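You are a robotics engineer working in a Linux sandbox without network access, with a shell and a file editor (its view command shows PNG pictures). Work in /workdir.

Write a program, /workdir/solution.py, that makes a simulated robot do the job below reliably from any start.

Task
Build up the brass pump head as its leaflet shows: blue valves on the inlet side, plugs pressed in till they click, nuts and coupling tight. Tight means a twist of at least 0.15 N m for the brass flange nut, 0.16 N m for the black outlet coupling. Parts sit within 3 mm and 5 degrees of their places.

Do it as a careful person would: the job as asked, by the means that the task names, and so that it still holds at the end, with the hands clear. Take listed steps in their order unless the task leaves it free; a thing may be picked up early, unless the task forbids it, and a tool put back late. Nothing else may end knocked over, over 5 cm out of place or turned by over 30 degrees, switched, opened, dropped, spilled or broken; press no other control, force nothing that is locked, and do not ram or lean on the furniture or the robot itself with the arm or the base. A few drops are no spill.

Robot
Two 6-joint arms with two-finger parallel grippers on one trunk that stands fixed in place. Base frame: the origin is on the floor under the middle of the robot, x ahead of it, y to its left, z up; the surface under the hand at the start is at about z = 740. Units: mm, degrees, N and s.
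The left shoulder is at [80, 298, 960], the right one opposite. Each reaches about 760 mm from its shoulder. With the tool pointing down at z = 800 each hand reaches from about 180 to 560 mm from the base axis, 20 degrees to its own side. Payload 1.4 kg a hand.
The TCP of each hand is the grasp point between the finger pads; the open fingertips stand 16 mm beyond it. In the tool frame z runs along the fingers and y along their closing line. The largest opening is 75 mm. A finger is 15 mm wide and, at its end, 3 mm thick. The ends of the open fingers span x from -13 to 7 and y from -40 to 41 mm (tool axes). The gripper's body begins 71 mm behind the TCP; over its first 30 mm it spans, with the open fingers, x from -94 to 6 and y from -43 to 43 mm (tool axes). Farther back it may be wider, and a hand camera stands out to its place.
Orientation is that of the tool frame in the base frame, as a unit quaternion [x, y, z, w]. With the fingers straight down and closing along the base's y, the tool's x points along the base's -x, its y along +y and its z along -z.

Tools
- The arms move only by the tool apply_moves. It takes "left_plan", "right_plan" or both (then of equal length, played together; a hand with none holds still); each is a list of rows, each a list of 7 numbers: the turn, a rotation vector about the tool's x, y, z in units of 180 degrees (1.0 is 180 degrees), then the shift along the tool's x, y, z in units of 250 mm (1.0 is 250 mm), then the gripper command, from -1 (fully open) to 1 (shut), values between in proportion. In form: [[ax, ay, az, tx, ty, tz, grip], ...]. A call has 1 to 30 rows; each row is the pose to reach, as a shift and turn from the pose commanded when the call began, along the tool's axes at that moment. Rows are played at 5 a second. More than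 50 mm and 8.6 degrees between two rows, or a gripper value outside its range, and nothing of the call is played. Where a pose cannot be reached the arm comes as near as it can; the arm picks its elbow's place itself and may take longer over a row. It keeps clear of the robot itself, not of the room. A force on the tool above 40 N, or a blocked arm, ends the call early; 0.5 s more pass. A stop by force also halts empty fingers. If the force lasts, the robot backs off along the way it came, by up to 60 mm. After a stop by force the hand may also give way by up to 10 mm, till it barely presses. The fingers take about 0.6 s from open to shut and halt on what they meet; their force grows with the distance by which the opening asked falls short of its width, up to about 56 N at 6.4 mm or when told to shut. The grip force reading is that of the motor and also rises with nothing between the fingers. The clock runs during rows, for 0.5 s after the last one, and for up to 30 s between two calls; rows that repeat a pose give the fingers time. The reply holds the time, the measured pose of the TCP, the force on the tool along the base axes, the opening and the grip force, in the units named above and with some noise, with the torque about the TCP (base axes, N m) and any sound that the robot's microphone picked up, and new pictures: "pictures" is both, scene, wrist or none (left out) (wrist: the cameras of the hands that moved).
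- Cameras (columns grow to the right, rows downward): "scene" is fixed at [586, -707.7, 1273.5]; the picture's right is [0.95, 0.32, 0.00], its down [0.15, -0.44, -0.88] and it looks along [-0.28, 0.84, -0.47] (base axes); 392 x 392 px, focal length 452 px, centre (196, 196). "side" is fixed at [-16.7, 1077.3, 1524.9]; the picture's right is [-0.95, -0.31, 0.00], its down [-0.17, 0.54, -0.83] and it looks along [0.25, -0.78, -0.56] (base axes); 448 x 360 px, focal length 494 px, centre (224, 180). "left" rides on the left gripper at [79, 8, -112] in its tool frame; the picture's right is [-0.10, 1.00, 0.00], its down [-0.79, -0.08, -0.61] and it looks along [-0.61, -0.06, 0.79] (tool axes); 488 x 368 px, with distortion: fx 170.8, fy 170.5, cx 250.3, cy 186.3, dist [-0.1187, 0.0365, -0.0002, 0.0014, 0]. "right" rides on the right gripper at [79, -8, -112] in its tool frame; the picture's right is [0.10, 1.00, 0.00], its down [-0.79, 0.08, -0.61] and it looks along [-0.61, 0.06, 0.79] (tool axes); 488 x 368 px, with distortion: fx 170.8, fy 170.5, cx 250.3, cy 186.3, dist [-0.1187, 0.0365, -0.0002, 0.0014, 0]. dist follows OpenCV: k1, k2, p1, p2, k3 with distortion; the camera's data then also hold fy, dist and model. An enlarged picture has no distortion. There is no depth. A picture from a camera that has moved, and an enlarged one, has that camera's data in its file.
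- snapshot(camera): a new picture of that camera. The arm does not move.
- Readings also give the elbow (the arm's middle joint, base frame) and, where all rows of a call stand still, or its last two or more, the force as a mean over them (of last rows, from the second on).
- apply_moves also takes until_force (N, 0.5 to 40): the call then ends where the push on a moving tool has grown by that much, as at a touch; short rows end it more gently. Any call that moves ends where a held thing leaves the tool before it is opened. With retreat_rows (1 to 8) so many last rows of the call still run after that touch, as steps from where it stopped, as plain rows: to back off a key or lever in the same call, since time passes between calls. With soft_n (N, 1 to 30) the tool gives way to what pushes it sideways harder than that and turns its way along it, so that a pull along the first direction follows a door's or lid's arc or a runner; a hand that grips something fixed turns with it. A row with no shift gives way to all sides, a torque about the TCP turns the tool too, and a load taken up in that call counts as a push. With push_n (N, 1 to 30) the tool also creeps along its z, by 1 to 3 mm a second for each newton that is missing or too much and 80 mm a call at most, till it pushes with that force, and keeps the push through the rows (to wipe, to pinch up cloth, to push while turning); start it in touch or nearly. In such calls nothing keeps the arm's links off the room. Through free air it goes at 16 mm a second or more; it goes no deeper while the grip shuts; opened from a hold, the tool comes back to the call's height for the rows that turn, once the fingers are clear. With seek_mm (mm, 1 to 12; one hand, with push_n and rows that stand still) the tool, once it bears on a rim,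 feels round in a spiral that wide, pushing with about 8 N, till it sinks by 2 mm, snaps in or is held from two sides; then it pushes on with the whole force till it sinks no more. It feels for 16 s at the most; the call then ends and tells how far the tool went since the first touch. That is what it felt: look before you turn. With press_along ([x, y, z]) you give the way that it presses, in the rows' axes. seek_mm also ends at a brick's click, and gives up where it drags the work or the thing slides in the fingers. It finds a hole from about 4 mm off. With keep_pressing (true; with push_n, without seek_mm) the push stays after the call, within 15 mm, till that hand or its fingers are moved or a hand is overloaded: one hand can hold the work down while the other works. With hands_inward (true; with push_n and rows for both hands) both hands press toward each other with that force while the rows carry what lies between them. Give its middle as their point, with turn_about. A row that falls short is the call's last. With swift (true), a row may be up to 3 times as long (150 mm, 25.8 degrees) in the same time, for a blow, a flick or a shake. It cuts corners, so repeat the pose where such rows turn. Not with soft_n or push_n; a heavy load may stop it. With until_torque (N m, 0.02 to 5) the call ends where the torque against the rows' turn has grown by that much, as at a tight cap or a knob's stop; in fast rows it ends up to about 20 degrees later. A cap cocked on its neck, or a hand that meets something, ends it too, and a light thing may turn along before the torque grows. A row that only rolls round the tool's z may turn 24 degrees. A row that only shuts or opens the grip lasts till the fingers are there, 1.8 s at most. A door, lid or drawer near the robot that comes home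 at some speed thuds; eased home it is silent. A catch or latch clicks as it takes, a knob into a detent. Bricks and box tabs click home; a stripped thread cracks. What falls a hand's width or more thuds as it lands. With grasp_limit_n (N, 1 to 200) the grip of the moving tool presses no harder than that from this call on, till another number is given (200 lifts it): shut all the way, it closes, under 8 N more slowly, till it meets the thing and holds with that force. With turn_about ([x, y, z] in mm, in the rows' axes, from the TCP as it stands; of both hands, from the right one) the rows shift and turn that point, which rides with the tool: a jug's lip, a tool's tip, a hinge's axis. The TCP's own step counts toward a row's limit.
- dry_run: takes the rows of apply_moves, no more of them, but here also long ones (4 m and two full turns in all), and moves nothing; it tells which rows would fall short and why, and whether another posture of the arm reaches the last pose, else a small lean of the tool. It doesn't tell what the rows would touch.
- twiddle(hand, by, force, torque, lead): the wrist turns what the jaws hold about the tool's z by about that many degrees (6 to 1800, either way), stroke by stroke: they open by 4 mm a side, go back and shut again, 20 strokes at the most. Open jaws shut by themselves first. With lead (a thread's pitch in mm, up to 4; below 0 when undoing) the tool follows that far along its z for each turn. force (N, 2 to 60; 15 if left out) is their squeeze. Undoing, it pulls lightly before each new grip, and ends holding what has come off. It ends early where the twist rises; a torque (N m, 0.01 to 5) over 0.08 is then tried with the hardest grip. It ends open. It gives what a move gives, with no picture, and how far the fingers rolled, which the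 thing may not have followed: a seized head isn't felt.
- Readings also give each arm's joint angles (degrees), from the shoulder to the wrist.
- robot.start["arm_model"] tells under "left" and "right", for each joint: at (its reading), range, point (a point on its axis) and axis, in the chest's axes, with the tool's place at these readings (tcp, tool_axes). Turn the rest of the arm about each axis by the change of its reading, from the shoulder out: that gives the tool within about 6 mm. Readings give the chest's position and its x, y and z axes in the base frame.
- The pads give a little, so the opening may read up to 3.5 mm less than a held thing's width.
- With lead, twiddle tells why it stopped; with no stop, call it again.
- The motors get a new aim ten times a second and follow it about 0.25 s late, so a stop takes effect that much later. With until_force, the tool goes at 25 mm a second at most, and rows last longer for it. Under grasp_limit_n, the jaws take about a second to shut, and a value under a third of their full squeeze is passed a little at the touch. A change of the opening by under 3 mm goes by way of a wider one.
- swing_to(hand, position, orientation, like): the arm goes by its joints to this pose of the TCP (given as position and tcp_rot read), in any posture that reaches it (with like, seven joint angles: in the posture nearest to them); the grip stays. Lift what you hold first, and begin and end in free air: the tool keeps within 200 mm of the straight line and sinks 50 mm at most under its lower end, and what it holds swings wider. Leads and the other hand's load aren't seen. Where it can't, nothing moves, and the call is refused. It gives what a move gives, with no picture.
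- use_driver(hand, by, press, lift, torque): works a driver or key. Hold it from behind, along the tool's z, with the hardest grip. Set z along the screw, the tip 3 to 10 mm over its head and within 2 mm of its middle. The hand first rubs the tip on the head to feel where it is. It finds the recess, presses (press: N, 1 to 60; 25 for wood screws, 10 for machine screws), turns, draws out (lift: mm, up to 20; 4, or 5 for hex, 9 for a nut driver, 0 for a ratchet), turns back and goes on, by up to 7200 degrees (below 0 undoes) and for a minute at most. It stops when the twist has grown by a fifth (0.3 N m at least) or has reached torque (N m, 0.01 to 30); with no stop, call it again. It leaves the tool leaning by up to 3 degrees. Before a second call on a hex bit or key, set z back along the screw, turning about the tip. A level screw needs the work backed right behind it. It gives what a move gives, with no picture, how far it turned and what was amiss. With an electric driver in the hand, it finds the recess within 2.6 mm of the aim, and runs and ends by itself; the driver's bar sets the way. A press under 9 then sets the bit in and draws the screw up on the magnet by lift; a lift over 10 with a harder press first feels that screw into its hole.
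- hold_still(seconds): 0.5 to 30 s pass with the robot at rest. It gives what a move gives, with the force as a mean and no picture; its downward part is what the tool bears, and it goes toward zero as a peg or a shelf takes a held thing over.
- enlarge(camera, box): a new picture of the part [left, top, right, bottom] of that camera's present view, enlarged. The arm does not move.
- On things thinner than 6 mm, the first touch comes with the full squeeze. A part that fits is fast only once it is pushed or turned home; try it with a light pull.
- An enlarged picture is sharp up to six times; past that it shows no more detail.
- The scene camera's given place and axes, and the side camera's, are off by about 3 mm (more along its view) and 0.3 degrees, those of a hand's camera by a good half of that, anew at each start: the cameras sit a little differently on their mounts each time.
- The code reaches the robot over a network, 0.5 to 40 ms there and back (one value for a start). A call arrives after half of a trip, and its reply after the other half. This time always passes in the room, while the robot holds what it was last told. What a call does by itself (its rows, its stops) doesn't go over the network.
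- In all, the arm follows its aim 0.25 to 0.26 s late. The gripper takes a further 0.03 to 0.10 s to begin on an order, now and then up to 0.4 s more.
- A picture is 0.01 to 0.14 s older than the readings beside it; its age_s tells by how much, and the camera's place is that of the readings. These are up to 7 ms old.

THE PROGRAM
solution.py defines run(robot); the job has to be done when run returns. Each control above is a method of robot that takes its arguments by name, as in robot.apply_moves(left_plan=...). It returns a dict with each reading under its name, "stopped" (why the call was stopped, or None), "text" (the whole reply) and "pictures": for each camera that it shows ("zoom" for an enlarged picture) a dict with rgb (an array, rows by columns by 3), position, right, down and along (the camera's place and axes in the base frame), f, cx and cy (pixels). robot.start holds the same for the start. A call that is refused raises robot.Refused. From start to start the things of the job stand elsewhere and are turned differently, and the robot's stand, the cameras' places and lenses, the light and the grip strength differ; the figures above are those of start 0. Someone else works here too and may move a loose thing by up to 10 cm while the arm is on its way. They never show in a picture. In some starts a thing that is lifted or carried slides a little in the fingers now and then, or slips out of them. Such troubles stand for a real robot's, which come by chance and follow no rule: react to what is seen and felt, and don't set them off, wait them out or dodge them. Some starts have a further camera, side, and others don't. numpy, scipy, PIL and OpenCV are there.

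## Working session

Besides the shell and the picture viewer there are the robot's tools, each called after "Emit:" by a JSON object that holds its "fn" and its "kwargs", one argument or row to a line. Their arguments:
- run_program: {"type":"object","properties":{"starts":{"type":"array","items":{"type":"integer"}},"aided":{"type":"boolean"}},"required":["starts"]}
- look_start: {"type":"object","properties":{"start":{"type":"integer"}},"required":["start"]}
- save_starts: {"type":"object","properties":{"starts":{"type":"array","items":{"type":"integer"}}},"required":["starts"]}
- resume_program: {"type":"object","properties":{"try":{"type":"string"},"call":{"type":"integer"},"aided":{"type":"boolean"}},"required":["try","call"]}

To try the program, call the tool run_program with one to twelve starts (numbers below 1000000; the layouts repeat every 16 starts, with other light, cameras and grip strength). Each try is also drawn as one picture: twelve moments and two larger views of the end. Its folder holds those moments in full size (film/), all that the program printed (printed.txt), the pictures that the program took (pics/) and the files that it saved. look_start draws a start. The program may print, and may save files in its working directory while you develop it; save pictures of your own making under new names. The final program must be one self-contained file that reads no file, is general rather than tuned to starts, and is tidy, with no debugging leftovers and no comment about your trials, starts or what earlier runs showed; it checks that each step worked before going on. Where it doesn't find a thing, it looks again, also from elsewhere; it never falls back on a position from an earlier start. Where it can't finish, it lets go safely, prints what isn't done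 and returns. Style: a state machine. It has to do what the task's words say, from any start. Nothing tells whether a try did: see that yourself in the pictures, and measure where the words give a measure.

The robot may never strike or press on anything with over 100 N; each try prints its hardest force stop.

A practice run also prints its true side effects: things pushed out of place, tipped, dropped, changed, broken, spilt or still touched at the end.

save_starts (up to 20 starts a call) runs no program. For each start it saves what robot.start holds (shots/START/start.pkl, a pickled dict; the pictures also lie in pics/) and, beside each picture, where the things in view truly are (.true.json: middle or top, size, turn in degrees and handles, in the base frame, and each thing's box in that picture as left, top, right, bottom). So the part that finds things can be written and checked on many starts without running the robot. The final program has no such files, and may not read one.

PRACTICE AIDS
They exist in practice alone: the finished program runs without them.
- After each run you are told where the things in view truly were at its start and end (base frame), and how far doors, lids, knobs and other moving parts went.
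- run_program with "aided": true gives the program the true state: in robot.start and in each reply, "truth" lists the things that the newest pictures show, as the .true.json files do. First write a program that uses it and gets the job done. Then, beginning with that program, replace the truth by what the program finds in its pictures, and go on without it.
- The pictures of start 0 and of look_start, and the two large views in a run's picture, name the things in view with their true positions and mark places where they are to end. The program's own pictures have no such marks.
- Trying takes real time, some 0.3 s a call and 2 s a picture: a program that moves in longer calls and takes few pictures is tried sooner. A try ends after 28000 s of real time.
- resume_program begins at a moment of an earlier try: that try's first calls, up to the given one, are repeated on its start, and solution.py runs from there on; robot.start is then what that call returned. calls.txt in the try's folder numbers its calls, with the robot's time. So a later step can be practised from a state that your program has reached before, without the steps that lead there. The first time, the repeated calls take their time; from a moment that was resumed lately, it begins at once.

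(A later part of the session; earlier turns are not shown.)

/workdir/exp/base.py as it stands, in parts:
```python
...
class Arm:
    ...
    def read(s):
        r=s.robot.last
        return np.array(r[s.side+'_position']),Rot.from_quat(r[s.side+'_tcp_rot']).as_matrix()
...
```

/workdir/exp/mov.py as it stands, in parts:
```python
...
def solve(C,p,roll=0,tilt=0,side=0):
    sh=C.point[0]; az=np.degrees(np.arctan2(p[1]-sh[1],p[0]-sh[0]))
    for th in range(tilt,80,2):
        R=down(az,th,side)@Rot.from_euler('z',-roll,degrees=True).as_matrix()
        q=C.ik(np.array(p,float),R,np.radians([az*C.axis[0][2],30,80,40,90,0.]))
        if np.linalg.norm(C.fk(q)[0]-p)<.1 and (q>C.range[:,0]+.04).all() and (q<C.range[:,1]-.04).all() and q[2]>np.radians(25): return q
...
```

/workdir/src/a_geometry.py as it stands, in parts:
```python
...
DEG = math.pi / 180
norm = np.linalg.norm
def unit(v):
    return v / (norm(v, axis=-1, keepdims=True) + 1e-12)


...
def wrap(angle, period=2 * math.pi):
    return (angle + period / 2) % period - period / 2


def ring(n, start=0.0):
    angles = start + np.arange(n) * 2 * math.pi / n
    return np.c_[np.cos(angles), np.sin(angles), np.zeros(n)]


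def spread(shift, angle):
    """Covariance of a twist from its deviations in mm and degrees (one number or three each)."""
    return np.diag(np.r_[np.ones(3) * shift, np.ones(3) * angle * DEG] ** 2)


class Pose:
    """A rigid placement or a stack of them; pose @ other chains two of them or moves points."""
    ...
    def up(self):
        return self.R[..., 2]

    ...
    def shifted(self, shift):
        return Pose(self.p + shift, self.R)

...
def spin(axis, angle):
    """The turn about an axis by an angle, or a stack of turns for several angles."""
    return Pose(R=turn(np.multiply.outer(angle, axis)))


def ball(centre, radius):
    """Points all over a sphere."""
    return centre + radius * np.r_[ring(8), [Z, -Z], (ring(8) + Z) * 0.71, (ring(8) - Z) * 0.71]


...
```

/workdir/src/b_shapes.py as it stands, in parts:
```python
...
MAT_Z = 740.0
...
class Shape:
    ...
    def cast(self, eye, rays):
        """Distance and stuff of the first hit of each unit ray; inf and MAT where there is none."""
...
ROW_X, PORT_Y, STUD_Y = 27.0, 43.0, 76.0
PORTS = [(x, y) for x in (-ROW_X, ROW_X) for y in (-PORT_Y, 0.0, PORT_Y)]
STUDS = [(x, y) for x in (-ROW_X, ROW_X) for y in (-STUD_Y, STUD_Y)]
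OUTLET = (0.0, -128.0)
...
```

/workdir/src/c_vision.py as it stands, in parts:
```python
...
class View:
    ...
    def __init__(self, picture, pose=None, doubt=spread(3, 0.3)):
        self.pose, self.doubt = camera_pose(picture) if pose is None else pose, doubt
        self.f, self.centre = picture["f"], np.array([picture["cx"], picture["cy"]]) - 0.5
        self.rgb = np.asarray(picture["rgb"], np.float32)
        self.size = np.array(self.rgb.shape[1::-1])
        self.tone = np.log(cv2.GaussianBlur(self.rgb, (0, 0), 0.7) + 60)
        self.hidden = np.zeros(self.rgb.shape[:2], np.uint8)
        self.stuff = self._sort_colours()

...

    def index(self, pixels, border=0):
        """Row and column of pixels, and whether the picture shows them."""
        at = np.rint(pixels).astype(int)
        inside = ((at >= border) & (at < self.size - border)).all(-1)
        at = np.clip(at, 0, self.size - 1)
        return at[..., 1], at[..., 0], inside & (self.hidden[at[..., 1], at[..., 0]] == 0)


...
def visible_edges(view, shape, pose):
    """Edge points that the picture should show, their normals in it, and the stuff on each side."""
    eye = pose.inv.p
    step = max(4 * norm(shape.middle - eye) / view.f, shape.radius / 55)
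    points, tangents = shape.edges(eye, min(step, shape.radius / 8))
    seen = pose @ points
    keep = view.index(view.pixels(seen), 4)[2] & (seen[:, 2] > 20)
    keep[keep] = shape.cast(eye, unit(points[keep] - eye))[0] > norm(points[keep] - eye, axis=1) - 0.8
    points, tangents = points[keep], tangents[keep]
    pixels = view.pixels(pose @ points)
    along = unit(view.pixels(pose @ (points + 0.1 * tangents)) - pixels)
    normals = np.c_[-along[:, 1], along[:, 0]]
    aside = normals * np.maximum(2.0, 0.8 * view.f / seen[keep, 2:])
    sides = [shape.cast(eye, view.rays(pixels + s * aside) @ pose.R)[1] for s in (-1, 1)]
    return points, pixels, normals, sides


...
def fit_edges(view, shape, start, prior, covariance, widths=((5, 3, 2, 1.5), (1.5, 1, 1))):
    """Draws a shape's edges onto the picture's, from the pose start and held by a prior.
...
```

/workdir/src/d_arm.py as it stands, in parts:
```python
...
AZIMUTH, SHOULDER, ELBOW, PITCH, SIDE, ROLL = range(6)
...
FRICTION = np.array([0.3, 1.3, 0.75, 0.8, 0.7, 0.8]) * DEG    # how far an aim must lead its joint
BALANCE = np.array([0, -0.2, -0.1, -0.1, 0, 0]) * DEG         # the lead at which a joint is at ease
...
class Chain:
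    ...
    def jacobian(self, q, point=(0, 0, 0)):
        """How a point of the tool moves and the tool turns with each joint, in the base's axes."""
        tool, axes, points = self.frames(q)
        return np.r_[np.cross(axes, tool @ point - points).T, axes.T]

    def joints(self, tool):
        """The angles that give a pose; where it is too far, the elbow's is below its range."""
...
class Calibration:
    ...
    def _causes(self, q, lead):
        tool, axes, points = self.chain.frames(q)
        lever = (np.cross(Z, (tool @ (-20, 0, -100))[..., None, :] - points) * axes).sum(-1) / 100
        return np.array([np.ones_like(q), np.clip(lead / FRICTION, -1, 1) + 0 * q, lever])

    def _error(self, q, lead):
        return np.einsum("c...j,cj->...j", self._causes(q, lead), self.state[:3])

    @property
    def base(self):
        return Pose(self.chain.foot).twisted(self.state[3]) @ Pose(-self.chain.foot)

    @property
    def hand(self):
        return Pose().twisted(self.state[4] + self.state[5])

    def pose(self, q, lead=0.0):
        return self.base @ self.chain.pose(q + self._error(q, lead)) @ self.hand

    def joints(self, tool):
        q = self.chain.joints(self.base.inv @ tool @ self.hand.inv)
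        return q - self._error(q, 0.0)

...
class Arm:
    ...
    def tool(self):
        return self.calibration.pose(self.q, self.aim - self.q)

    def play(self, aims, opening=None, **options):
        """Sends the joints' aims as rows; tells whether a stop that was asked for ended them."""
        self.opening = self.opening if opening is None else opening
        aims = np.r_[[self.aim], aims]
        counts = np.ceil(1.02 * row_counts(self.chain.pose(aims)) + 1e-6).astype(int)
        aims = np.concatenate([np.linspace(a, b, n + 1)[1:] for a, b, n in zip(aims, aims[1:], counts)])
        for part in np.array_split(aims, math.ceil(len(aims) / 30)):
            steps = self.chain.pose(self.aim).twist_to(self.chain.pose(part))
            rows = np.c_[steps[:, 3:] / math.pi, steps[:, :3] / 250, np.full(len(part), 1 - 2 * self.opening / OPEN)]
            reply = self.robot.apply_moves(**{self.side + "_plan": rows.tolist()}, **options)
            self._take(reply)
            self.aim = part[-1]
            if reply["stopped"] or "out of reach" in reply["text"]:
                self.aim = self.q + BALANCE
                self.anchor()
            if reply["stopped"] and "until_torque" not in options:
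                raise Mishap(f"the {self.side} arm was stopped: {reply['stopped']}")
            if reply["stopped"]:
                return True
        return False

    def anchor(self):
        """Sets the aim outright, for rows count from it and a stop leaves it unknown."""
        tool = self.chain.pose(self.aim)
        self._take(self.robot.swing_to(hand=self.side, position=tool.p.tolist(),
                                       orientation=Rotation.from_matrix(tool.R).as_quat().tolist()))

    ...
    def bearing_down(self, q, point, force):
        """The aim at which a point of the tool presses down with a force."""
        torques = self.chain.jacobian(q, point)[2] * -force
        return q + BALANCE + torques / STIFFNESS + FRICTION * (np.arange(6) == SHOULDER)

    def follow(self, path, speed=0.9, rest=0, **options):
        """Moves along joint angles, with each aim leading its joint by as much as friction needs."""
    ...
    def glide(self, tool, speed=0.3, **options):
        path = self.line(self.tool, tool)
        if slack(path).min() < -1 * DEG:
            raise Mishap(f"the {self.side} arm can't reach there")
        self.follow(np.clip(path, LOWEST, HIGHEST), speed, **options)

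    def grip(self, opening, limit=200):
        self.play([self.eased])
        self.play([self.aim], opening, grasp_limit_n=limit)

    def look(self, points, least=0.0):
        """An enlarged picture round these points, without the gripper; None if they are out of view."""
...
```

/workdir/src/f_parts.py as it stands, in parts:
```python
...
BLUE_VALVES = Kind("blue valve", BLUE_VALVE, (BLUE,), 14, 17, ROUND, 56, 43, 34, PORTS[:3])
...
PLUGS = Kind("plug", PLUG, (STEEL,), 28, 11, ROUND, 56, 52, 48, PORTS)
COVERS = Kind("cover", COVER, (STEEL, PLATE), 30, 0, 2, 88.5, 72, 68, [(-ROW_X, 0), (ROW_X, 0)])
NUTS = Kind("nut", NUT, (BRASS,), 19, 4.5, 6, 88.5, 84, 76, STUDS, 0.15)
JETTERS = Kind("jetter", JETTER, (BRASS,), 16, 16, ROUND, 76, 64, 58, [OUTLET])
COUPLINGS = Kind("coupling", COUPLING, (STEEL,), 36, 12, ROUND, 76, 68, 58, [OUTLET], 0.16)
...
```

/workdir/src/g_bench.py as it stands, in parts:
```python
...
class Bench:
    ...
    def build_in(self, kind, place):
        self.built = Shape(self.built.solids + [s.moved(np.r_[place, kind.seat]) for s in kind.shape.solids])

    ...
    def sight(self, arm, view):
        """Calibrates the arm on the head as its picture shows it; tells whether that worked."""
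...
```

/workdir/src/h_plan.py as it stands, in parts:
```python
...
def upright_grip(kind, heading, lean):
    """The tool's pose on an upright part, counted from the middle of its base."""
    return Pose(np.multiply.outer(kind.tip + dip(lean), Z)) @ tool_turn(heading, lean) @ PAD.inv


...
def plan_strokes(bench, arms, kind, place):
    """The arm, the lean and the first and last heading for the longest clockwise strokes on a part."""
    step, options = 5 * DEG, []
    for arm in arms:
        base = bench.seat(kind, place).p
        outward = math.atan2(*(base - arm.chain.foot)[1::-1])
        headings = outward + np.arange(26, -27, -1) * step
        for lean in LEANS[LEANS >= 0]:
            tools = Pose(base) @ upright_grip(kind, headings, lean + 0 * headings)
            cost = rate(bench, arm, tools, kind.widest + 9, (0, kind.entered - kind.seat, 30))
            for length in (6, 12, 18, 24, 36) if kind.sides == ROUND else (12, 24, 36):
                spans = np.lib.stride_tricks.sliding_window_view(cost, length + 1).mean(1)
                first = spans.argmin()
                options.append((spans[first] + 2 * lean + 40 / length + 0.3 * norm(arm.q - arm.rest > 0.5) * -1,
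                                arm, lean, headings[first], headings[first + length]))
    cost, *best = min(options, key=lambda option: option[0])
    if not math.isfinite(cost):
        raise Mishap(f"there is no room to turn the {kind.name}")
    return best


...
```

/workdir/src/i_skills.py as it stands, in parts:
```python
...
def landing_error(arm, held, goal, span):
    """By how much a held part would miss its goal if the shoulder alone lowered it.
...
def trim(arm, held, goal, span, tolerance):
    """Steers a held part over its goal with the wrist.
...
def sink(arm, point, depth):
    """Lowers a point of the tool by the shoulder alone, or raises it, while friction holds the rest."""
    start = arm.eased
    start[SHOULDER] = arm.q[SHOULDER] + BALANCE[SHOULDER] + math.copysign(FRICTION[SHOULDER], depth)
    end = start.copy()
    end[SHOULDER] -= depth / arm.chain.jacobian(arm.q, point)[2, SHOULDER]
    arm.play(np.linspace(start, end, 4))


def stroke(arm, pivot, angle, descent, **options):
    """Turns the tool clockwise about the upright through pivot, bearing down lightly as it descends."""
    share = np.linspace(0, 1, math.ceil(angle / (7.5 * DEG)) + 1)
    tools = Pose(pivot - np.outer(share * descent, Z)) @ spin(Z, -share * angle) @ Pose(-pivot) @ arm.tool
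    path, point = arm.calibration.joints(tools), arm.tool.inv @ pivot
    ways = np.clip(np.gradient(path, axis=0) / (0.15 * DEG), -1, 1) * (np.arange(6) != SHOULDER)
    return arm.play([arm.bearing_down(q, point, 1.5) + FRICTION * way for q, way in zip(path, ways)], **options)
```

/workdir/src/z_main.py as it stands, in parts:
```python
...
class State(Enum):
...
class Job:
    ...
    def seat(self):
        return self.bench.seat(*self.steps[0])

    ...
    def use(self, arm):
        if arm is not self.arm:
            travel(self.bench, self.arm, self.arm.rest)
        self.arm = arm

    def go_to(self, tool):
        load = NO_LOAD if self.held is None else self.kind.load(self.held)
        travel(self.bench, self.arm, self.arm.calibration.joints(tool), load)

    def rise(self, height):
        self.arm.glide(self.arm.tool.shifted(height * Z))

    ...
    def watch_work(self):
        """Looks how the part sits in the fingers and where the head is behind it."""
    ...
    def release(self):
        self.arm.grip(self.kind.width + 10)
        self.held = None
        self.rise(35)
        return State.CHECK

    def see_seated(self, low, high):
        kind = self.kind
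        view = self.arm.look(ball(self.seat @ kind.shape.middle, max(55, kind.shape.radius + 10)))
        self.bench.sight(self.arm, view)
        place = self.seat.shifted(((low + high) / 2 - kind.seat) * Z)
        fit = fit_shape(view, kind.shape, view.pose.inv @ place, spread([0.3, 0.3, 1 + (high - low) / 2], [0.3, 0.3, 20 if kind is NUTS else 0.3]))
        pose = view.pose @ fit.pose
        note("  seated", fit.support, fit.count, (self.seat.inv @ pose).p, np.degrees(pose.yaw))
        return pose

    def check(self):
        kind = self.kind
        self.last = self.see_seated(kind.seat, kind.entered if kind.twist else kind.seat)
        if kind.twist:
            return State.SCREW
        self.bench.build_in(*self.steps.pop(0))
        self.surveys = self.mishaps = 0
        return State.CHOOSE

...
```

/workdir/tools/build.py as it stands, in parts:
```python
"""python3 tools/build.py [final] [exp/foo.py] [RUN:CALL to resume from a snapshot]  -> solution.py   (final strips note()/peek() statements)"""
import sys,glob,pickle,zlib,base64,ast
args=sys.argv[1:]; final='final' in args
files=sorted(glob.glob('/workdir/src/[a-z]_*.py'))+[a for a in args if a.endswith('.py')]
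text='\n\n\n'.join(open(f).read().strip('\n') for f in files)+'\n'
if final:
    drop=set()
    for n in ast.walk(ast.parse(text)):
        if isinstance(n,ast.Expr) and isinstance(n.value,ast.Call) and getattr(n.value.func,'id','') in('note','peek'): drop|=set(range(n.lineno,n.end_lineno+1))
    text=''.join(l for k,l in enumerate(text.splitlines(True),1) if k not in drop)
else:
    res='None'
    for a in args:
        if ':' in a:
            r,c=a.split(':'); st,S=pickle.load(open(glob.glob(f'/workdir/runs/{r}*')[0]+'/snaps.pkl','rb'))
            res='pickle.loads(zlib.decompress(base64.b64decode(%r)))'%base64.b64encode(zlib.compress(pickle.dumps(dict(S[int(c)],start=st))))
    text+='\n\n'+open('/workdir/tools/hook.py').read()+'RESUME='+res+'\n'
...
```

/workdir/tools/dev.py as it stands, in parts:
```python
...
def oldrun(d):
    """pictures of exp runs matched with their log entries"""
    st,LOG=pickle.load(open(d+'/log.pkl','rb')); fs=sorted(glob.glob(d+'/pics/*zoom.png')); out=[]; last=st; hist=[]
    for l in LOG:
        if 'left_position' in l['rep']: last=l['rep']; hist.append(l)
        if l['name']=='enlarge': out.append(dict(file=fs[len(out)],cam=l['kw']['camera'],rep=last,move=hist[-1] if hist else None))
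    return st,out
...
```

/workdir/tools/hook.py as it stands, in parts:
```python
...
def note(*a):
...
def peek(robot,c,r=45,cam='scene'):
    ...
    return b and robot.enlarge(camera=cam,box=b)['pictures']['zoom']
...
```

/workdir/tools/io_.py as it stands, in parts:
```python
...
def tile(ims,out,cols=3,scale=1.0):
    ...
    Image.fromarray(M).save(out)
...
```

```bash
cd /workdir && cat runs/014_start27/notes.txt | cut -c1-200 | head -120
```

```text
[0 0s] FIND_HEAD
[7 11s] SURVEY
[12 16s]   identify coupling 0.62 [465.3 -254. 764.9] tilt 0 heading 0
[15 16s]   identify coupling 0.39 [235. -136.1 755.3] tilt 101 heading 0
[16 16s]   identify cover 0.83 [376.7 -56.4 752.8] tilt 5 heading 180
[17 16s]   identify cover 0.77 [318. -30.9 750.2] tilt 3 heading 180
[27 28s]   identify plug 0.41 [516.1 -378.7 753.9] tilt 90 heading -86
[33 36s]   identify plug 0.41 [257.9 -378.3 754.] tilt 91 heading -95
[37 36s]   identify cover 0.45 [218.1 -202.3 742.] tilt 11 heading 180
[42 48s]   identify plug 0.31 [222.9 106.8 754.4] tilt 92 heading -99
[59 65s]   identify cover 0.42 [221.5 161.7 753.9] tilt 12 heading 180
[63 65s]   identify red valve 0.48 [379.7 381.8 751.] tilt 85 heading -85
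[64 65s]   parts [3, 3, 6, 2, 4, 1, 1] [502.48 -18.15 740.]
[64 65s] CHOOSE blue valve (-27.0, -43.0)
[64 65s]   plan right 5.55 [51. 48. 83. 26. -3. -8.] lean 20
[64 65s] APPROACH
[68 79s]   identify blue valve 0.84 [370.5 80.9 754.7] tilt 0 heading 0
[68 79s]   plan right 4.94 [51. 48. 82. 27. -3. -7.] lean 20
[68 79s] GRASP
[69 82s]   down [0.55 -0.19 1.99]
[72 86s] ALIGN
[74 88s]   held 0.68 [0.83 -0.73 0.16 -0.04 -0.05 0.] slid 0.69 [0.5 -1.43 0.94 0.13 -0.31 0.01]
[76 90s]   held 0.72 [0.05 -0.06 0.15 0.38 -0.04 -0.] slid 0.72 [-0.32 -0.77 1.03 0.92 -0.26 0.]
[76 90s]   sight 0.72 679 [0.25 -1.61 -0.89]
[76 90s] INSERT
[76 90s]   trim [-1.84 -2.38 -0.] [0.18 1.13 0.69 -0.91 -0.54 0.37]
[77 93s]   trim [1.03 0.3 -0.] [0.15 0.29 0.2 -0.7 -0.59 0.29]
[78 94s]   trim [-0.18 1.29 -0.] [0.12 0.33 0.14 -0.55 -0.36 0.29]
[79 96s]   trim [-0.92 -2.15 -0.] [0.11 0.27 0.13 -0.92 -0.72 0.29]
[80 98s]   trim [0.41 -0.18 -0.] [0.11 0.29 0.12 -0.86 -0.81 0.29]
[81 99s]   peck [0. 0.] [0.43 0.81 -3.45] [0.28 -0.63] -0.00 lead [0.11 1.41 0.04 -0.02 -0.18 0.19]
[82 101s]   in [1.5 1.43 -12.91] [-0.3 0.4 3.5]
[82 101s] RELEASE
[85 104s] CHECK
[86 104s]   seated 0.37 190 [-0.05 -0.16 -0.72] -0.07
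[86 104s] CHOOSE blue valve (-27.0, 0.0)
[86 104s]   plan left 5.42 [-15. 31. 119. -1. -0. 3.] lean 30
[86 104s] APPROACH
[90 112s]   identify blue valve 0.84 [468.1 194.3 754.6] tilt 0 heading 0
[90 112s]   plan left 4.92 [-15. 31. 119. -1. -0. 2.] lean 30
[90 112s] GRASP
[91 116s]   down [0.43 0.69 0.9]
[94 119s] ALIGN
[96 121s]   held 0.66 [-0.44 -0.51 -0.5 -0.06 -0.18 0.] slid 0.68 [-0.43 -0.48 -0.46 -0.09 -0.48 0.]
[96 121s]   sight 0.72 807 [1.41 1.2 -0.64]
[98 124s]   held 0.63 [-0.02 0.11 0.06 0.22 -0.19 -0.] slid 0.64 [-0.33 0.24 0.32 0.28 -0.47 -0.]
[98 124s] INSERT
[98 124s]   trim [-1.71 -0.82 -0.] [0.17 1.2 1.12 -1.08 0.39 0.01]
[99 126s]   trim [-0.32 0.12 -0.] [0.18 0.47 -0.1 -0.81 0.5 0.01]
[100 127s]   peck [0. 0.] [-1.48 0.34 -2.84] [0.22 -0.86] -0.00 lead [0.19 1.48 -0.16 -0.39 0.29 0.]
[101 127s]   held 0.61 [0.22 -0.1 0.06 -0.16 -0.41 0.] slid 0.58 [-2.08 0.59 1.15 0.89 3.85 -0.01]
[102 129s]   trim [0.43 0.34 -0.] [0.11 -2.01 -0.08 -0.25 0.28 0.01]
[103 131s]   trim [0.47 0.29 -0.] [0.13 -0.79 -0.07 -0.25 0.71 0.01]
[104 133s]   trim [-0.05 -0.36 -0.] [0.16 -0.71 -0.07 -0.25 0.78 0.]
[105 134s]   peck [0. 0.] [-0.69 0.2 -2.68] [-0.17 -0.47] -0.00 lead [0.12 1.47 -0.17 -0.15 0.28 0.]
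[106 134s]   held 0.62 [0.14 -0.03 -0.01 -0.05 -0.36 -0.] slid 0.60 [-2.25 0.76 1.21 1.24 3.88 -0.01]
[107 136s]   trim [-0.14 0.46 -0.] [0.06 -1.98 -0.06 -0.24 0.37 0.01]
[108 137s]   peck [1. 0.] [-0.66 0.2 -2.9] [-0.48 -0.33] -0.00 lead [0.11 1.41 -0.18 -0.15 0.2 0.]
[109 137s]   held 0.62 [0.05 -0.02 0.01 0.02 -0.19 0.] slid 0.59 [-2.35 0.78 1.15 1.41 4.62 -0.02]
[110 139s]   trim [0.67 0.18 -0.] [-0.01 -2.03 -0.07 -0.26 0.2 -0.]
[111 141s]   trim [0.19 -0.37 -0.] [0.03 -0.76 -0.08 0.55 0.61 0.]
[112 142s]   peck [0.5 0.87] [-1.37 -0.65 -2.85] [-0.65 -0.32] -0.00 lead [0.18 1.44 -0.17 0.33 0.36 0.01]
[113 142s]   held 0.62 [-0.07 -0.05 0.02 0.09 -0.02 0.] slid 0.59 [-2.67 0.83 1.32 1.67 4.25 -0.04]
[114 144s]   trim [1.33 -0.22 -0.] [0.06 -2.01 -0.05 0.26 0.34 0.01]
[115 146s]   trim [2.43 -0.66 -0.] [0.02 -0.77 -0.08 1.08 0.44 0.]
[116 147s]   trim [0.95 -1.56 -0.] [0.09 -0.74 -0.06 1.48 0.54 0.]
[117 149s]   trim [1.22 0.17 -0.] [0.06 -0.71 -0.06 1.69 0.65 0.01]
[118 151s]   trim [1.18 0.21 -0.] [0.04 -0.7 -0.07 1.89 0.81 0.01]
[120 154s]   peck [-0.5 0.87] [-0.89 0.66 -2.24] [-0.6 -0.43] -0.00 lead [0.11 1.48 -0.11 0.27 0.37 0.]
[121 154s]   held 0.63 [-0.01 0. -0.02 0.04 -0.02 0.] slid 0.61 [-2.37 0.82 1.17 1.24 4.33 -0.03]
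[122 156s]   trim [1.18 0.68 -0.] [0.02 -1.96 -0.05 0.23 0.34 0.]
[123 158s]   trim [2.26 -0.78 -0.] [0.03 -0.78 -0.09 1.06 0.6 0.01]
[124 159s]   trim [0.54 -0.3 -0.] [0.04 -0.71 -0.08 1.22 0.63 0.01]
[125 161s]   trim [0.44 -0.35 -0.] [0.06 -0.7 -0.09 1.36 0.37 0.01]
[126 163s]   trim [0.48 0.05 -0.] [0.03 -0.7 -0.06 1.42 0.29 0.01]
[127 164s]   peck [-1. 0.] [-1.71 -0.21 -2.06] [-0.58 -0.35] -0.00 lead [0.13 1.56 -0.2 0.38 0.38 0.]
[128 164s]   held 0.63 [-0.07 0.05 0.1 0.01 0.14 -0.] slid 0.62 [-2.48 0.88 1.31 1.6 3.89 -0.04]
[129 166s]   trim [-0.03 1.13 -0.] [0.05 -1.95 -0.09 0.3 0.36 0.01]
[130 168s]   trim [0.41 1.07 -0.] [0.04 -0.79 -0.08 0.22 0.6 0.01]
[131 169s]   trim [1.03 -1.37 -0.] [0.13 -0.7 -0.06 0.56 0.82 0.01]
[132 171s]   trim [0.9 -0.3 -0.] [0.01 -0.69 -0.08 0.78 0.5 0.01]
[133 173s]   trim [-0.71 0.68 -0.] [0.03 -0.68 -0.09 0.58 0.59 0.01]
[135 176s]   peck [-0.5 -0.87] [0.09 -0.71 -1.36] [-0.62 -0.02] -0.00 lead [0.02 1.59 -0.15 0.35 0.3 0.01]
[136 176s]   held 0.62 [-0.02 0.01 0.05 -0.05 -0.11 -0.] slid 0.60 [-2.45 0.88 1.3 1.33 3.74 -0.03]
[137 178s]   trim [-1.06 1.14 -0.] [-0.05 -1.82 -0.06 -0.06 0.29 0.01]
[138 180s]   trim [0.47 -2.66 -0.] [0.1 -0.76 -0.08 0.96 0.3 0.]
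[139 181s]   trim [-0.95 2.48 -0.] [0.01 -0.71 -0.08 0.45 0.55 0.]
[140 183s]   trim [0.81 -1.28 -0.] [0.01 -0.69 -0.1 0.78 0.43 0.]
[141 185s]   trim [0.88 -0.87 -0.] [0.04 -0.7 -0.08 1.05 0.48 0.01]
[143 188s]   peck [0.5 -0.87] [-1.73 0.62 -1.91] [-0.44 -0.36] -0.00 lead [0.04 1.56 -0.13 0.08 0.27 0.01]
[144 188s]   held 0.64 [0. -0. -0. -0.06 -0.02 -0.] slid 0.61 [1.29 -0.41 -0.7 -0.26 -1.38 0.02]
[145 190s]   trim [-3.02 0.43 -0.] [0.03 -1.93 -0.04 -0.03 0.27 0.01]
[146 191s]   trim [1.01 -0.66 -0.] [-0.01 -0.76 -0.06 0.75 0.43 0.]
[147 193s]   trim [-1.08 1.03 -0.] [-0.01 -0.73 -0.07 0.44 0.28 0.]
[148 195s]   trim [1.27 -0.44 -0.] [-0.04 -0.69 -0.06 0.71 0.29 0.]
[149 197s]   trim [-0.09 -0.22 -0.] [0.02 -0.69 -0.06 0.73 0.54 0.01]
[150 198s]   peck [2. 0.] [0.17 0.43 -3.95] [-0.69 -0.33] -0.00 lead [0.02 1.31 -0.1 0.19 0.18 0.01]
[151 199s]   in [-0.65 -0.08 -13.3] [-3. 1.5 2.6]
[151 199s] RELEASE
[154 203s] CHECK
[155 203s]   seated 0.32 182 [0.1 0.13 -0.27] -0.07
[155 203s] CHOOSE blue valve (-27.0, 43.0)
[155 203s]   plan left 5.38 [2. 22. 131. 6. 1. 5.] lean 20
[155 203s] APPROACH
[158 206s]   identify red valve 0.51 [381.4 383.8 748.3] tilt 63 heading -113
[159 206s]   identify blue valve 0.83 [392.2 317.3 754.6] tilt 0 heading 0
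[159 206s]   plan left 4.97 [3. 22. 131. 6. 1. 5.] lean 20
[159 206s] GRASP
[160 211s]   down [-0.66 -1.37 0.3]
[163 215s] ALIGN
[165 218s]   held 0.57 [-0.04 -0.62 -0.32 0.19 -0.29 -0.01] slid 0.57 [-1.64 -0.6 -0.67 0.72 7.21 0.02]
[167 220s]   held 0.62 [0.14 -0.08 -0.04 0.23 -0.14 -0.] slid 0.62 [0.4 -0.09 -0.24 0.44 -0.24 -0.]
[167 220s] INSERT
[167 220s]   trim [-0.98 -1.12 -0.] [0.36 1.28 0.97 -0.87 0.06 0.52]
[168 223s]   trim [0.49 2.3 -0.] [0.13 0.6 -0.28 -0.16 0.81 0.23]
[169 224s]   trim [-0.13 -0.99 -0.] [0.13 0.33 -0.24 -0.74 0.63 0.33]
[170 226s]   trim [-0.03 0.57 -0.] [0.11 0.27 -0.19 -0.86 0.68 0.22]
[171 228s]   trim [0.49 -0.26 -0.] [0.09 0.3 -0.19 -0.75 0.62 0.22]
[173 231s]   peck [0. 0.] [-1.42 0.74 -2.15] [0.15 -0.59] -0.00 lead [0.1 1.56 -0.25 -0.13 0.28 0.22]
[174 231s]   held 0.63 [0.16 0.02 -0.14 0.08 -0.02 0.] slid 0.62 [0.94 -0.05 -0.9 0.18 0.14 -0.]
```

```bash
cd /workdir && ./py tools/show.py 014_start22 66 90 3 420; cat exp/x2.py | head -80; cat tools/io_.py | head -45
```

```text
MAT_Z=740.
def ball(c,r): return np.asarray(c)+r*np.r_[ring(8),[Z,-Z],ring(8)*.7+.7*Z,ring(8)*.7-.7*Z]
def zoom(robot,cam,c,r):
    lens=robot.start['pictures'][cam]
    return robot.enlarge(camera=cam,box=picture_box(lens,camera_pose(lens).inv@ball(c,r)))['pictures']['zoom']
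def toolpose(p,az,tilt=0): return Pose(p,turn(Z*az*DEG)@turn(Y*(180-tilt)*DEG))
def sight(A,shape,H,pts=None):
    v=A.look(H@shape.corners if pts is None else pts)
    prior,cov=v.expect(H,spread(.05,.02)); st=prior
    if np.sqrt(np.diag(cov)[:3]).max()>2.5: st=fit_colours(v,shape,prior,cov)[0]
    f=fit_edges(v,shape,st,prior,cov); t0=A.tool
    if f.support>.5: A.learn(v,f,H)
    note('sight',f.support,f.count,A.tool.p-t0.p); return v
def close_look(A,shape,place,cov):
    v=A.look(ball(place@shape.middle,shape.radius+2.5*np.sqrt(cov[0,0])+5),70)
    prior,cov=v.expect(place,cov); st,sc=fit_colours(v,shape,prior,cov); f=fit_edges(v,shape,st,prior,cov)
    note('look',sc,f.support,f.count,(v.pose@f.pose).p,np.degrees((v.pose@f.pose).tilt)); return v.pose@f.pose
def in_hand(A,shape,held):
    v=A.look(ball((A.tool@held)@shape.middle,shape.radius+8),70)
    prior=A.mount.inv@held; T=(held.inv@Pose((0,0,12))).adjoint; cov=T@spread([2,1.2,2],[1.5,4,2])@T.T
    st,sc=fit_colours(v,shape,prior,cov); f=max([fit_edges(v,shape,x,prior,cov) for x in(st,prior)],key=lambda f:f.support); h=A.mount@f.pose
    note('inhand',sc,f.support,f.count,h.p,h.p-held.p,np.degrees(np.cross(held.up,h.up)),twdeg(np.sqrt(np.diag(np.linalg.inv(f.information+np.linalg.inv(cov)))))); return h
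def state(A,tag,goal=None):
    note(tag,'p',A.tool.p,'' if goal is None else ('err',A.tool.p-goal.p),'lead',np.degrees(A.aim-A.q),'F',A.force,'T',A.torque,'w',A.width)
def landing(A,point,target):
    J=A.chain.jacobian(A.q,point)[:3]; P=np.eye(3)-np.outer(J[:,SHOULDER],Z)/J[2,SHOULDER]
    return (P@(A.tool@point-target))[:2],(P@J)[:2],(A.tool@point-target)[2]
def trim(A,point,target,tol=.8):
    for k in range(3):
        e,J,h=landing(A,point,target); note('  trim',e,h)
        if norm(e)<tol: break
        d=np.zeros(6); d[3:5]=-np.linalg.solve(J[:,3:5],e); d[abs(d)*norm(J,axis=0)<tol*.5]=0
        q=A.q; aim=A.q+d+BALANCE+FRICTION*np.sign(d)
        aim=np.where(d==0,A.q+BALANCE+np.clip(A.aim-A.q-BALANCE,-.6*FRICTION,.6*FRICTION),aim)
        A.play([aim]*3)
def drop(A,point,depth,n=4):
    J=A.chain.jacobian(A.q,point); a=A.q+BALANCE+np.clip(A.aim-A.q-BALANCE,-.6*FRICTION,.6*FRICTION); a[1]=A.q[1]+BALANCE[1]+FRICTION[1]
    b=a.copy(); b[1]-=depth/J[2,1]; A.play(np.linspace(a,b,n))
def go(A,T,speed=.9): A.follow([A.calibration.joints(T)],speed,rest=1)
def pick(A,shape,c,tip,width,tilt=0,az=None):
    d=np.r_[c,0]-A.chain.foot; az=np.degrees(np.arctan2(d[1],d[0])) if az is None else az
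    G=toolpose((0,0,tip+7*math.sin(tilt*DEG)+5*math.cos(tilt*DEG)),az,tilt)@Pose((0,0,-11)); P=Pose([*c,MAT_Z])
    A.opening=width+25; go(A,(P@G).shifted(110*Z)); A.glide((P@G).shifted(35*Z),.6,rest=1); state(A,'over',(P@G).shifted(35*Z))
    P=close_look(A,shape,P,spread([5,5,.3],[.1,.1,20 if shape is NUT else 1]))
    if shape is NUT: G=spin(Z,wrap(P.yaw-az*DEG,60*DEG))@G
    T=Pose(P.p)@G
    A.glide(T,.15,rest=1); state(A,'down',T); held=A.tool.inv@P
    A.grip(0); state(A,'shut'); A.glide(T.shifted(30*Z),.3); held=in_hand(A,shape,held.shifted(-Y*held.p[1]));  A.glide(T.shifted(120*Z),.6)
    return held
def hover(A,shape,H,held,target,az,h=6):
    T=Pose(target)@held.inv; T=Pose(target)@spin(Z,az*DEG-np.arctan2(-T.R[0,1],T.R[1,1]))@held.inv
    go(A,T.shifted(60*Z)); sight(A,shape,H); A.glide(T.shifted(h*Z),.2,rest=1); state(A,'hover',T.shifted(h*Z))
    for k in range(2):
        sight(A,shape,H,ball(target,65)); trim(A,held.p,target)
    return T
def push(A,point,F,n=4,q=None):
    q=A.q if q is None else q
    tau=A.chain.jacobian(q,point)[:3].T@(-Z*F); A.play(np.linspace(A.aim,q+BALANCE+tau/STIFFNESS+FRICTION*[0,1,0,0,0,0],n+1)[1:])
def setup(robot,side):
    L,R=Arm(robot,'left'),Arm(robot,'right')
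    v=View(zoom(robot,'scene',(405,-30,770),190)); pr,cov=v.expect(Pose((405,-17,MAT_Z)),spread([15,15,.1],[.05,.05,10]))
    f=fit_edges(v,HEAD,fit_colours(v,HEAD,pr,cov)[0],pr,cov); H=v.pose@f.pose; H=Pose([*H.p[:2],MAT_Z],turn(Z*H.yaw)); note('head',f.support,H.p)
    go(R,toolpose((260,-450,1000),-35)); go(L,toolpose((260,450,1000),35))
    for A,s in((L,1),(R,-1)):
        if A.side not in side: continue
        for p,az,t in [((330,s*200,950),-s*40,0),((430,s*60,920),-s*10,20),((380,0,900),-s*70,0)]:
            go(A,toolpose(p,az,t)); sight(A,HEAD,H)
        if len(side)>1: go(A,toolpose((260,s*450,1000),s*35))
    return L,R,H

def relax(A): A.play([A.q+BALANCE]*2)
def stroke(A,target,ang,F,point):
    T=A.tool; n=math.ceil(abs(ang)/7.5); P=Pose(target)@spin(Z,-np.linspace(0,ang,n+1)*DEG)@Pose(-target)@T
    q=A.calibration.joints(P); d=np.gradient(q,axis=0)
    aims=[qq+BALANCE+FRICTION*np.clip(dd/(.15*DEG),-1,1)*[1,0,1,1,1,1]+FRICTION*[0,1,0,0,0,0]+A.chain.jacobian(qq,point)[:3].T@(-Z*F)/STIFFNESS for qq,dd in zip(q,d)]
    A.play(aims+aims[-1:])
def tw(A,robot,held,target,**kw):
    r=robot.twiddle(hand=A.side,**kw); A._take(r); A.aim=A.q; state(A,'twiddled'); note(A.tool@held.p-target,np.degrees(A.q)); zoom(robot,'scene',target,45); return r
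def run(robot):
    L,A,H=setup(robot,['right'])
import json, numpy as np, cv2, pickle
from PIL import Image
np.set_printoptions(precision=2, suppress=True, linewidth=170)
def load(path):
    path=path.replace('.png','').replace('.json','')
    d=json.load(open(path+'.json'))
    d={k:(np.array(v,float) if isinstance(v,list) else v) for k,v in d.items()}
    d['rgb']=np.array(Image.open(path+'.png').convert('RGB'))
    return d
def ray(p,uv):
    d=p['along']+p['right']*(uv[0]-p['cx'])/p['f']+p['down']*(uv[1]-p['cy'])/p['f']
    return d/np.linalg.norm(d)
def tri(obs):
    A=np.zeros((3,3));b=np.zeros(3)
    for p,uv in obs:
        d=ray(p,uv);M=np.eye(3)-np.outer(d,d);A+=M;b+=M@p['position']
    return np.linalg.solve(A,b)
def onz(p,uv,z):
    d=ray(p,uv); return p['position']+d*(z-p['position'][2])/d[2]
def tile(ims,out,cols=3,scale=1.0):
    ims=[cv2.resize(i,None,fx=scale,fy=scale,interpolation=cv2.INTER_AREA if scale<1 else cv2.INTER_CUBIC) if scale!=1 else i for i in ims]
    ims=[np.dstack([i]*3) if i.ndim==2 else i for i in ims]
    h=max(i.shape[0] for i in ims);w=max(i.shape[1] for i in ims);rows=(len(ims)+cols-1)//cols
    M=np.zeros((h*rows,w*min(cols,len(ims)),3),np.uint8)
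    for k,i in enumerate(ims): M[k//cols*h:k//cols*h+i.shape[0],k%cols*w:k%cols*w+i.shape[1]]=i
    Image.fromarray(M).save(out)
def plot(series,title='',size=(380,300),lim=None,line=False):
    im=np.full((size[1],size[0],3),255,np.uint8); A=np.vstack([np.array(s).reshape(-1,2) for s in series])
    lo,hi=(A.min(0),A.max(0)) if lim is None else map(np.array,lim); sp=(hi-lo)*1.1+1e-9; lo=lo-sp*.045
    f=lambda p:(int((p[0]-lo[0])/sp[0]*size[0]),int(size[1]-(p[1]-lo[1])/sp[1]*size[1]))
    for ax in(0,1):
        st=10**np.floor(np.log10(sp[ax]/3)); st*=5 if sp[ax]/st>20 else 2 if sp[ax]/st>10 else 1
        for t in np.arange(np.ceil(lo[ax]/st)*st,lo[ax]+sp[ax],st):
            c=(120,)*3 if abs(t)<1e-9 else (225,)*3
            if ax==0: x=f([t,0])[0]; cv2.line(im,(x,0),(x,size[1]),c); cv2.putText(im,'%g'%round(t,4),(x,size[1]-3),0,.33,(0,0,0))
            else: y=f([0,t])[1]; cv2.line(im,(0,y),(size[0],y),c); cv2.putText(im,'%g'%round(t,4),(1,y),0,.33,(0,0,0))
    for s,c in zip(series,[(220,0,0),(0,0,220),(0,150,0),(200,120,0),(150,0,150),(0,150,150),(0,0,0)]*5):
        s=np.array(s).reshape(-1,2)
        for p in s: cv2.circle(im,f(p),2,c,-1)
        if line:
            for a,b in zip(s,s[1:]): cv2.line(im,f(a),f(b),c)
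    cv2.putText(im,title,(40,14),0,.45,(0,0,0)); cv2.rectangle(im,(0,0),(size[0]-1,size[1]-1),(0,0,0)); return im
```

View /workdir/view/a.png

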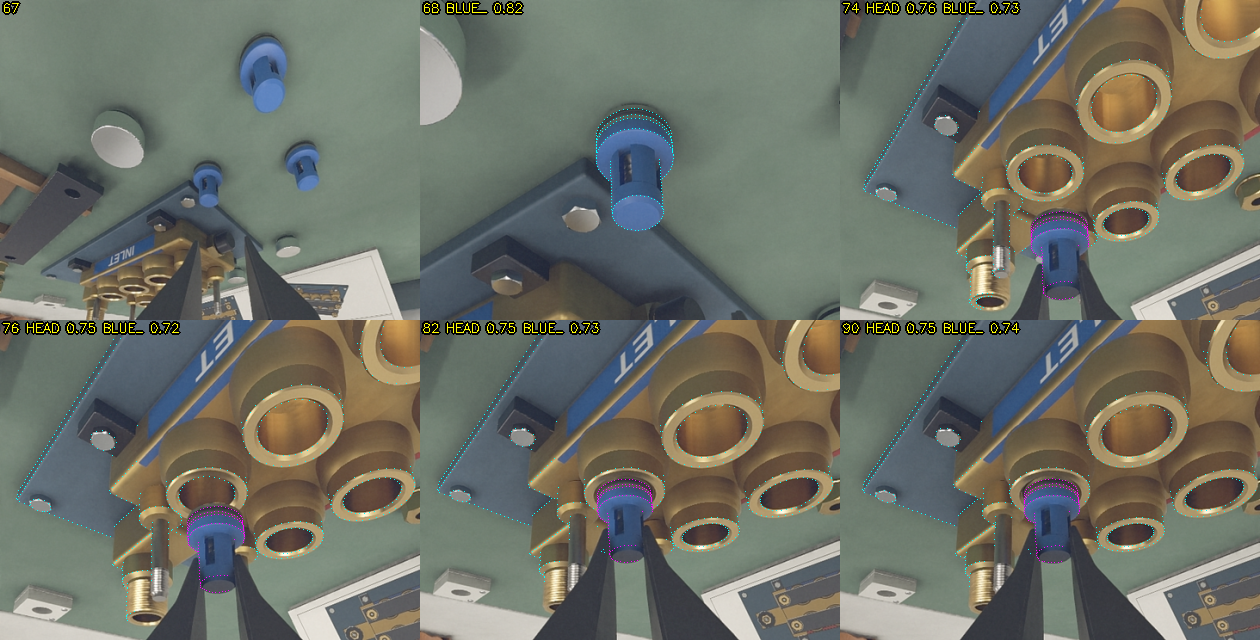

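```bash
cd /workdir && python3 - <<'E'
import re
p='src/c_vision.py'; s=open(p).read()
s=s.replace("""        self.hidden = np.zeros(self.rgb.shape[:2], np.uint8)
""","""        self.hidden, self.screens = np.zeros(self.rgb.shape[:2], np.uint8), []
""")
s=s.replace('''    def index(self, pixels, border=0):''','''    def unscreened(self, points):
        """Which points (in the camera's frame) lie behind none of the shapes put up as screens."""
        free = np.ones(len(points), bool)
        for shape, place in self.screens:
            camera = place.inv @ self.pose
            free &= shape.cast(camera.p, unit(points) @ camera.R.T)[0] > norm(points, axis=1) - 0.8
        return free

    def index(self, pixels, border=0):''')
s=s.replace("""[2] & (seen[:, 2] > 20)
""","""[2] & (seen[:, 2] > 20) & view.unscreened(seen)
""")
open(p,'w').write(s)
p='src/i_skills.py'; s=open(p).read()
s=s.replace("    arm.play(np.linspace(start, end, 4))\n","    arm.play(start + np.outer([0, 0.3, 0.6, 0.85, 1, 1], end - start))\n")
open(p,'w').write(s)
p='src/h_plan.py'; s=open(p).read()
s=s.replace("""options.append((spans[first] + 2 * lean + 40 / length + 0.3 * norm(arm.q - arm.rest > 0.5) * -1,
                                arm, lean, headings[first], headings[first + length]))""","""options.append((spans[first] + 2 * lean + 40 / length + 0.3 * arm.resting,
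                                arm, lean, headings[first], headings[first + length]))""")
open(p,'w').write(s)
p='src/d_arm.py'; s=open(p).read()
s=s.replace('''    def play(self, aims''','''    @property
    def resting(self):
        return abs(self.q - self.rest).max() < 5 * DEG

    def play(self, aims''')
open(p,'w').write(s)
p='src/z_main.py'; s=open(p).read()
a=s.index("    def see_seated"); b=s.index("    def check(self)")
s=s[:a]+'''    def see_seated(self, low, high, yaw):
        kind = self.kind
        view = self.arm.look(ball(self.seat @ kind.shape.middle, max(55, kind.shape.radius + 10)))
        self.bench.sight(self.arm, view)
        view.screens.append((self.bench.built, self.bench.head))
        places = [view.pose.inv @ Pose(self.seat.p + (z - kind.seat) * Z) @ spin(Z, yaw) for z in np.arange(low, high + 1, 2)]
        fit = max((fit_edges(view, kind.shape, place, place, spread([0.3, 0.3, 2], [0.3, 0.3, 15 if kind is NUTS else 0.3]))
                   for place in places), key=lambda fit: fit.support)
        pose = view.pose @ fit.pose
        note("  seated", fit.support, fit.count, (self.seat.inv @ pose).p, np.degrees(pose.yaw), np.degrees(wrap(pose.yaw - yaw)))
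        return pose

'''+s[b:]
s=s.replace("self.last = self.see_seated(kind.seat, kind.entered if kind.twist else kind.seat)","self.last = self.see_seated(kind.seat, kind.entered + 4, self.last.yaw)")
s=s.replace("""        self.arm.grip(self.kind.width + 10)
        self.held = None""","""        self.last = self.arm.tool @ self.held
        self.arm.grip(self.kind.width + 10)
        self.held = None""")
open(p,'w').write(s)
E
cat > exp/x5.py <<'E'
RNG=np.random.default_rng(1)
def _init(j,robot,_old=Job.__init__):
    _old(j,robot)
    j.steps=[(BLUE_VALVES,PORTS[1]),(PLUGS,PORTS[1]),(COVERS,(-ROW_X,0)),(NUTS,STUDS[0]),(JETTERS,OUTLET),(COUPLINGS,OUTLET)]
    global RNG; RNG=np.random.default_rng(int(abs(robot.start['left_position'][0])*10))
Job.__init__=_init
def where(j):
    p=j.arm.tool@j.held; rim=j.seat.shifted((j.kind.rim-j.kind.seat)*Z)
    return np.r_[p.p-rim.p,np.degrees(p.up[:2]),STUD_Y*wrap(p.yaw-rim.yaw,math.pi)*(j.kind is COVERS)]
def wiggle(arm,point,force,most):
    J=arm.chain.jacobian(arm.q,point)[:3][:,[SHOULDER,PITCH,SIDE]]; base=arm.bearing_down(arm.q,point,force); n=27
    d=ring(n*1)[np.arange(n)*3%n]*np.linspace(.15,1,n)[:,None]*most
    dq=np.linalg.solve(J,d.T).T; A=np.tile(base,(n,1)); A[:,[PITCH,SIDE]]+=dq[:,1:]
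    A[:,[PITCH,SIDE]]+=FRICTION[[PITCH,SIDE]]*np.clip(2*unit(np.gradient(dq[:,1:],axis=0)),-1,1)
    arm.play(np.r_[A,[base]*2])
def _insert(j):
    arm,kind=j.arm,j.kind; rim=j.seat.shifted((kind.rim-kind.seat)*Z); N=7
    for k in range(N+8):
        if k:
            off=np.r_[RNG.normal(size=2)*1.2*(k<N),0]; part=arm.tool@j.held
            yaw=part.yaw-wrap(part.yaw-j.seat.yaw,math.pi)*(kind is COVERS)
            arm.glide(arm.tool.shifted((kind.rim+16-j.height)*Z),.3)
            arm.glide(Pose(rim.p+off+4*Z)@spin(Z,yaw)@j.held.inv,.15,rest=1); j.watch_work()
            if k>=N or kind is COVERS and k%2: trim(arm,j.held,rim,STUD_Y*(kind is COVERS),.7)
        pred=landing_error(arm,j.held,rim,STUD_Y*(kind is COVERS))[0]
        sink(arm,j.held.p,j.height-kind.rim+11); j.watch_work(); w=where(j)
        view=arm.tool@arm.mount.p-rim.p
        note('TRY',kind.name.replace(' ','_'),'pred',pred,'at',w,'lead',np.degrees(arm.aim-arm.q),'F',arm.force,'eye',view.round())
        if w[2]>-3.3:
            wiggle(arm,j.held.p,2,6); w=where(j); note('WIG',w,'F',arm.force)
        if w[2]>-3.3 and kind is not PLUGS:
            try: arm.play([arm.eased]); arm.play([arm.aim]*2,push_n=5,seek_mm=7,press_along=(arm.tool.R.T@-Z).tolist())
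            except Mishap as e: note(e)
            note('SEEK',where(j),'F',arm.force); arm.aim=arm.q+BALANCE; arm.anchor(); j.watch_work(); w=where(j); note(' after',w)
        if k>=N-1 and w[2]<-3.3: break
    if kind is PLUGS: return State.PRESS
    arm.glide(arm.tool.shifted((kind.entered-2-j.height)*Z),.1,rest=1); note('IN',where(j),arm.force)
    return State.RELEASE
Job.insert=_insert
def heading(tool): return math.atan2(-tool.R[0,1],tool.R[1,1])
def _screw(j):
    kind,place=j.steps[0]; arm,lean,first,last=plan_strokes(j.bench,j.arms,kind,place); j.use(arm); wide=kind.widest+16
    note('strokes',arm.side,np.degrees([lean,first,last]))
    at=lambda h:Pose(j.seat.p*(X+Y)+(j.last.p[2]+1.5)*Z)@upright_grip(kind,h,lean+0*h)
    start=lambda:first-(first-j.last.yaw-10*DEG)%(60*DEG)+10*DEG if kind is NUTS else first
    arm.opening=wide; j.go_to(at(start()).shifted(30*Z)); j.last=j.see_seated(kind.seat,kind.entered+4,j.last.yaw); arm.glide(at(start()),.15,rest=1); total=0
    def back():
        arm.grip(wide); h0=first+wrap(heading(arm.tool)-first+100*DEG)-100*DEG
        arm.follow(arm.calibration.joints(at(np.linspace(h0,start(),20))),1.0)
        z=j.last.p[2]-MAT_Z; j.last=j.see_seated(z-4,z+2,j.last.yaw)
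    for k in range(24):
        arm.grip(0,10); h0=first+wrap(heading(arm.tool)-first); t0=arm.tool; w0=arm.width
        ang=h0-last
        stop=stroke(arm,j.last.p+7*Z,ang,ang/(2*math.pi)*2,until_torque=.12)
        done=wrap(h0-heading(arm.tool)-100*DEG)+100*DEG; total+=done
        note('STROKE',k,stop,np.degrees([ang,done,total]),'start err',t0.p-at(h0).p,'dz',arm.tool.p[2]-t0.p[2],'w',w0,arm.width,'F',arm.force,'T',arm.torque,'lead',np.degrees(arm.aim-arm.q),arm.heard)
        j.last=Pose(j.last.p)@spin(Z,j.last.yaw-done); back()
        if k==0: peek(j.robot,j.last.p,40)
        if stop and done<30*DEG: break
    peek(j.robot,j.last.p,40)
    arm.grip(0); t0=arm.tool; pv=j.last.p; arm.heard=''
    for a in list(np.arange(1,9))+list(np.arange(10,24,2))+list(np.arange(25,90,6)):
        q=arm.calibration.joints(Pose(pv)@spin(Z,-a*DEG)@Pose(-pv)@t0)
        arm.play([q+BALANCE]*2); note('TIGHT',a,np.degrees(wrap(heading(t0)-heading(arm.tool))),'w',arm.width,'F',arm.force,'T',arm.torque,'lead',np.degrees(arm.aim-arm.q),arm.heard)
        if 'crack' in arm.heard or abs(arm.torque[2])>1.8: break
    arm.play(np.linspace(arm.aim,arm.q+BALANCE,3)); arm.grip(wide); j.rise(40); j.last=j.see_seated(kind.seat-2,kind.entered,j.last.yaw); peek(j.robot,j.last.p,40)
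    j.bench.build_in(*j.steps.pop(0)); arm.heard=''
    return State.CHOOSE
Job.screw=_screw
def _recover(j):
    j.mishaps+=1
    if j.held is not None: j.held=None; j.steps.pop(0)
    j.arm.grip(max(j.arm.width+10,j.arm.opening) if j.arm.width<60 else 75); j.rise(30)
    return State.CHOOSE if j.mishaps<4 else State.FINISH
Job.recover=_recover
E
python3 tools/build.py exp/x5.py
```

```text
built ['exp/x5.py'] 1721
```

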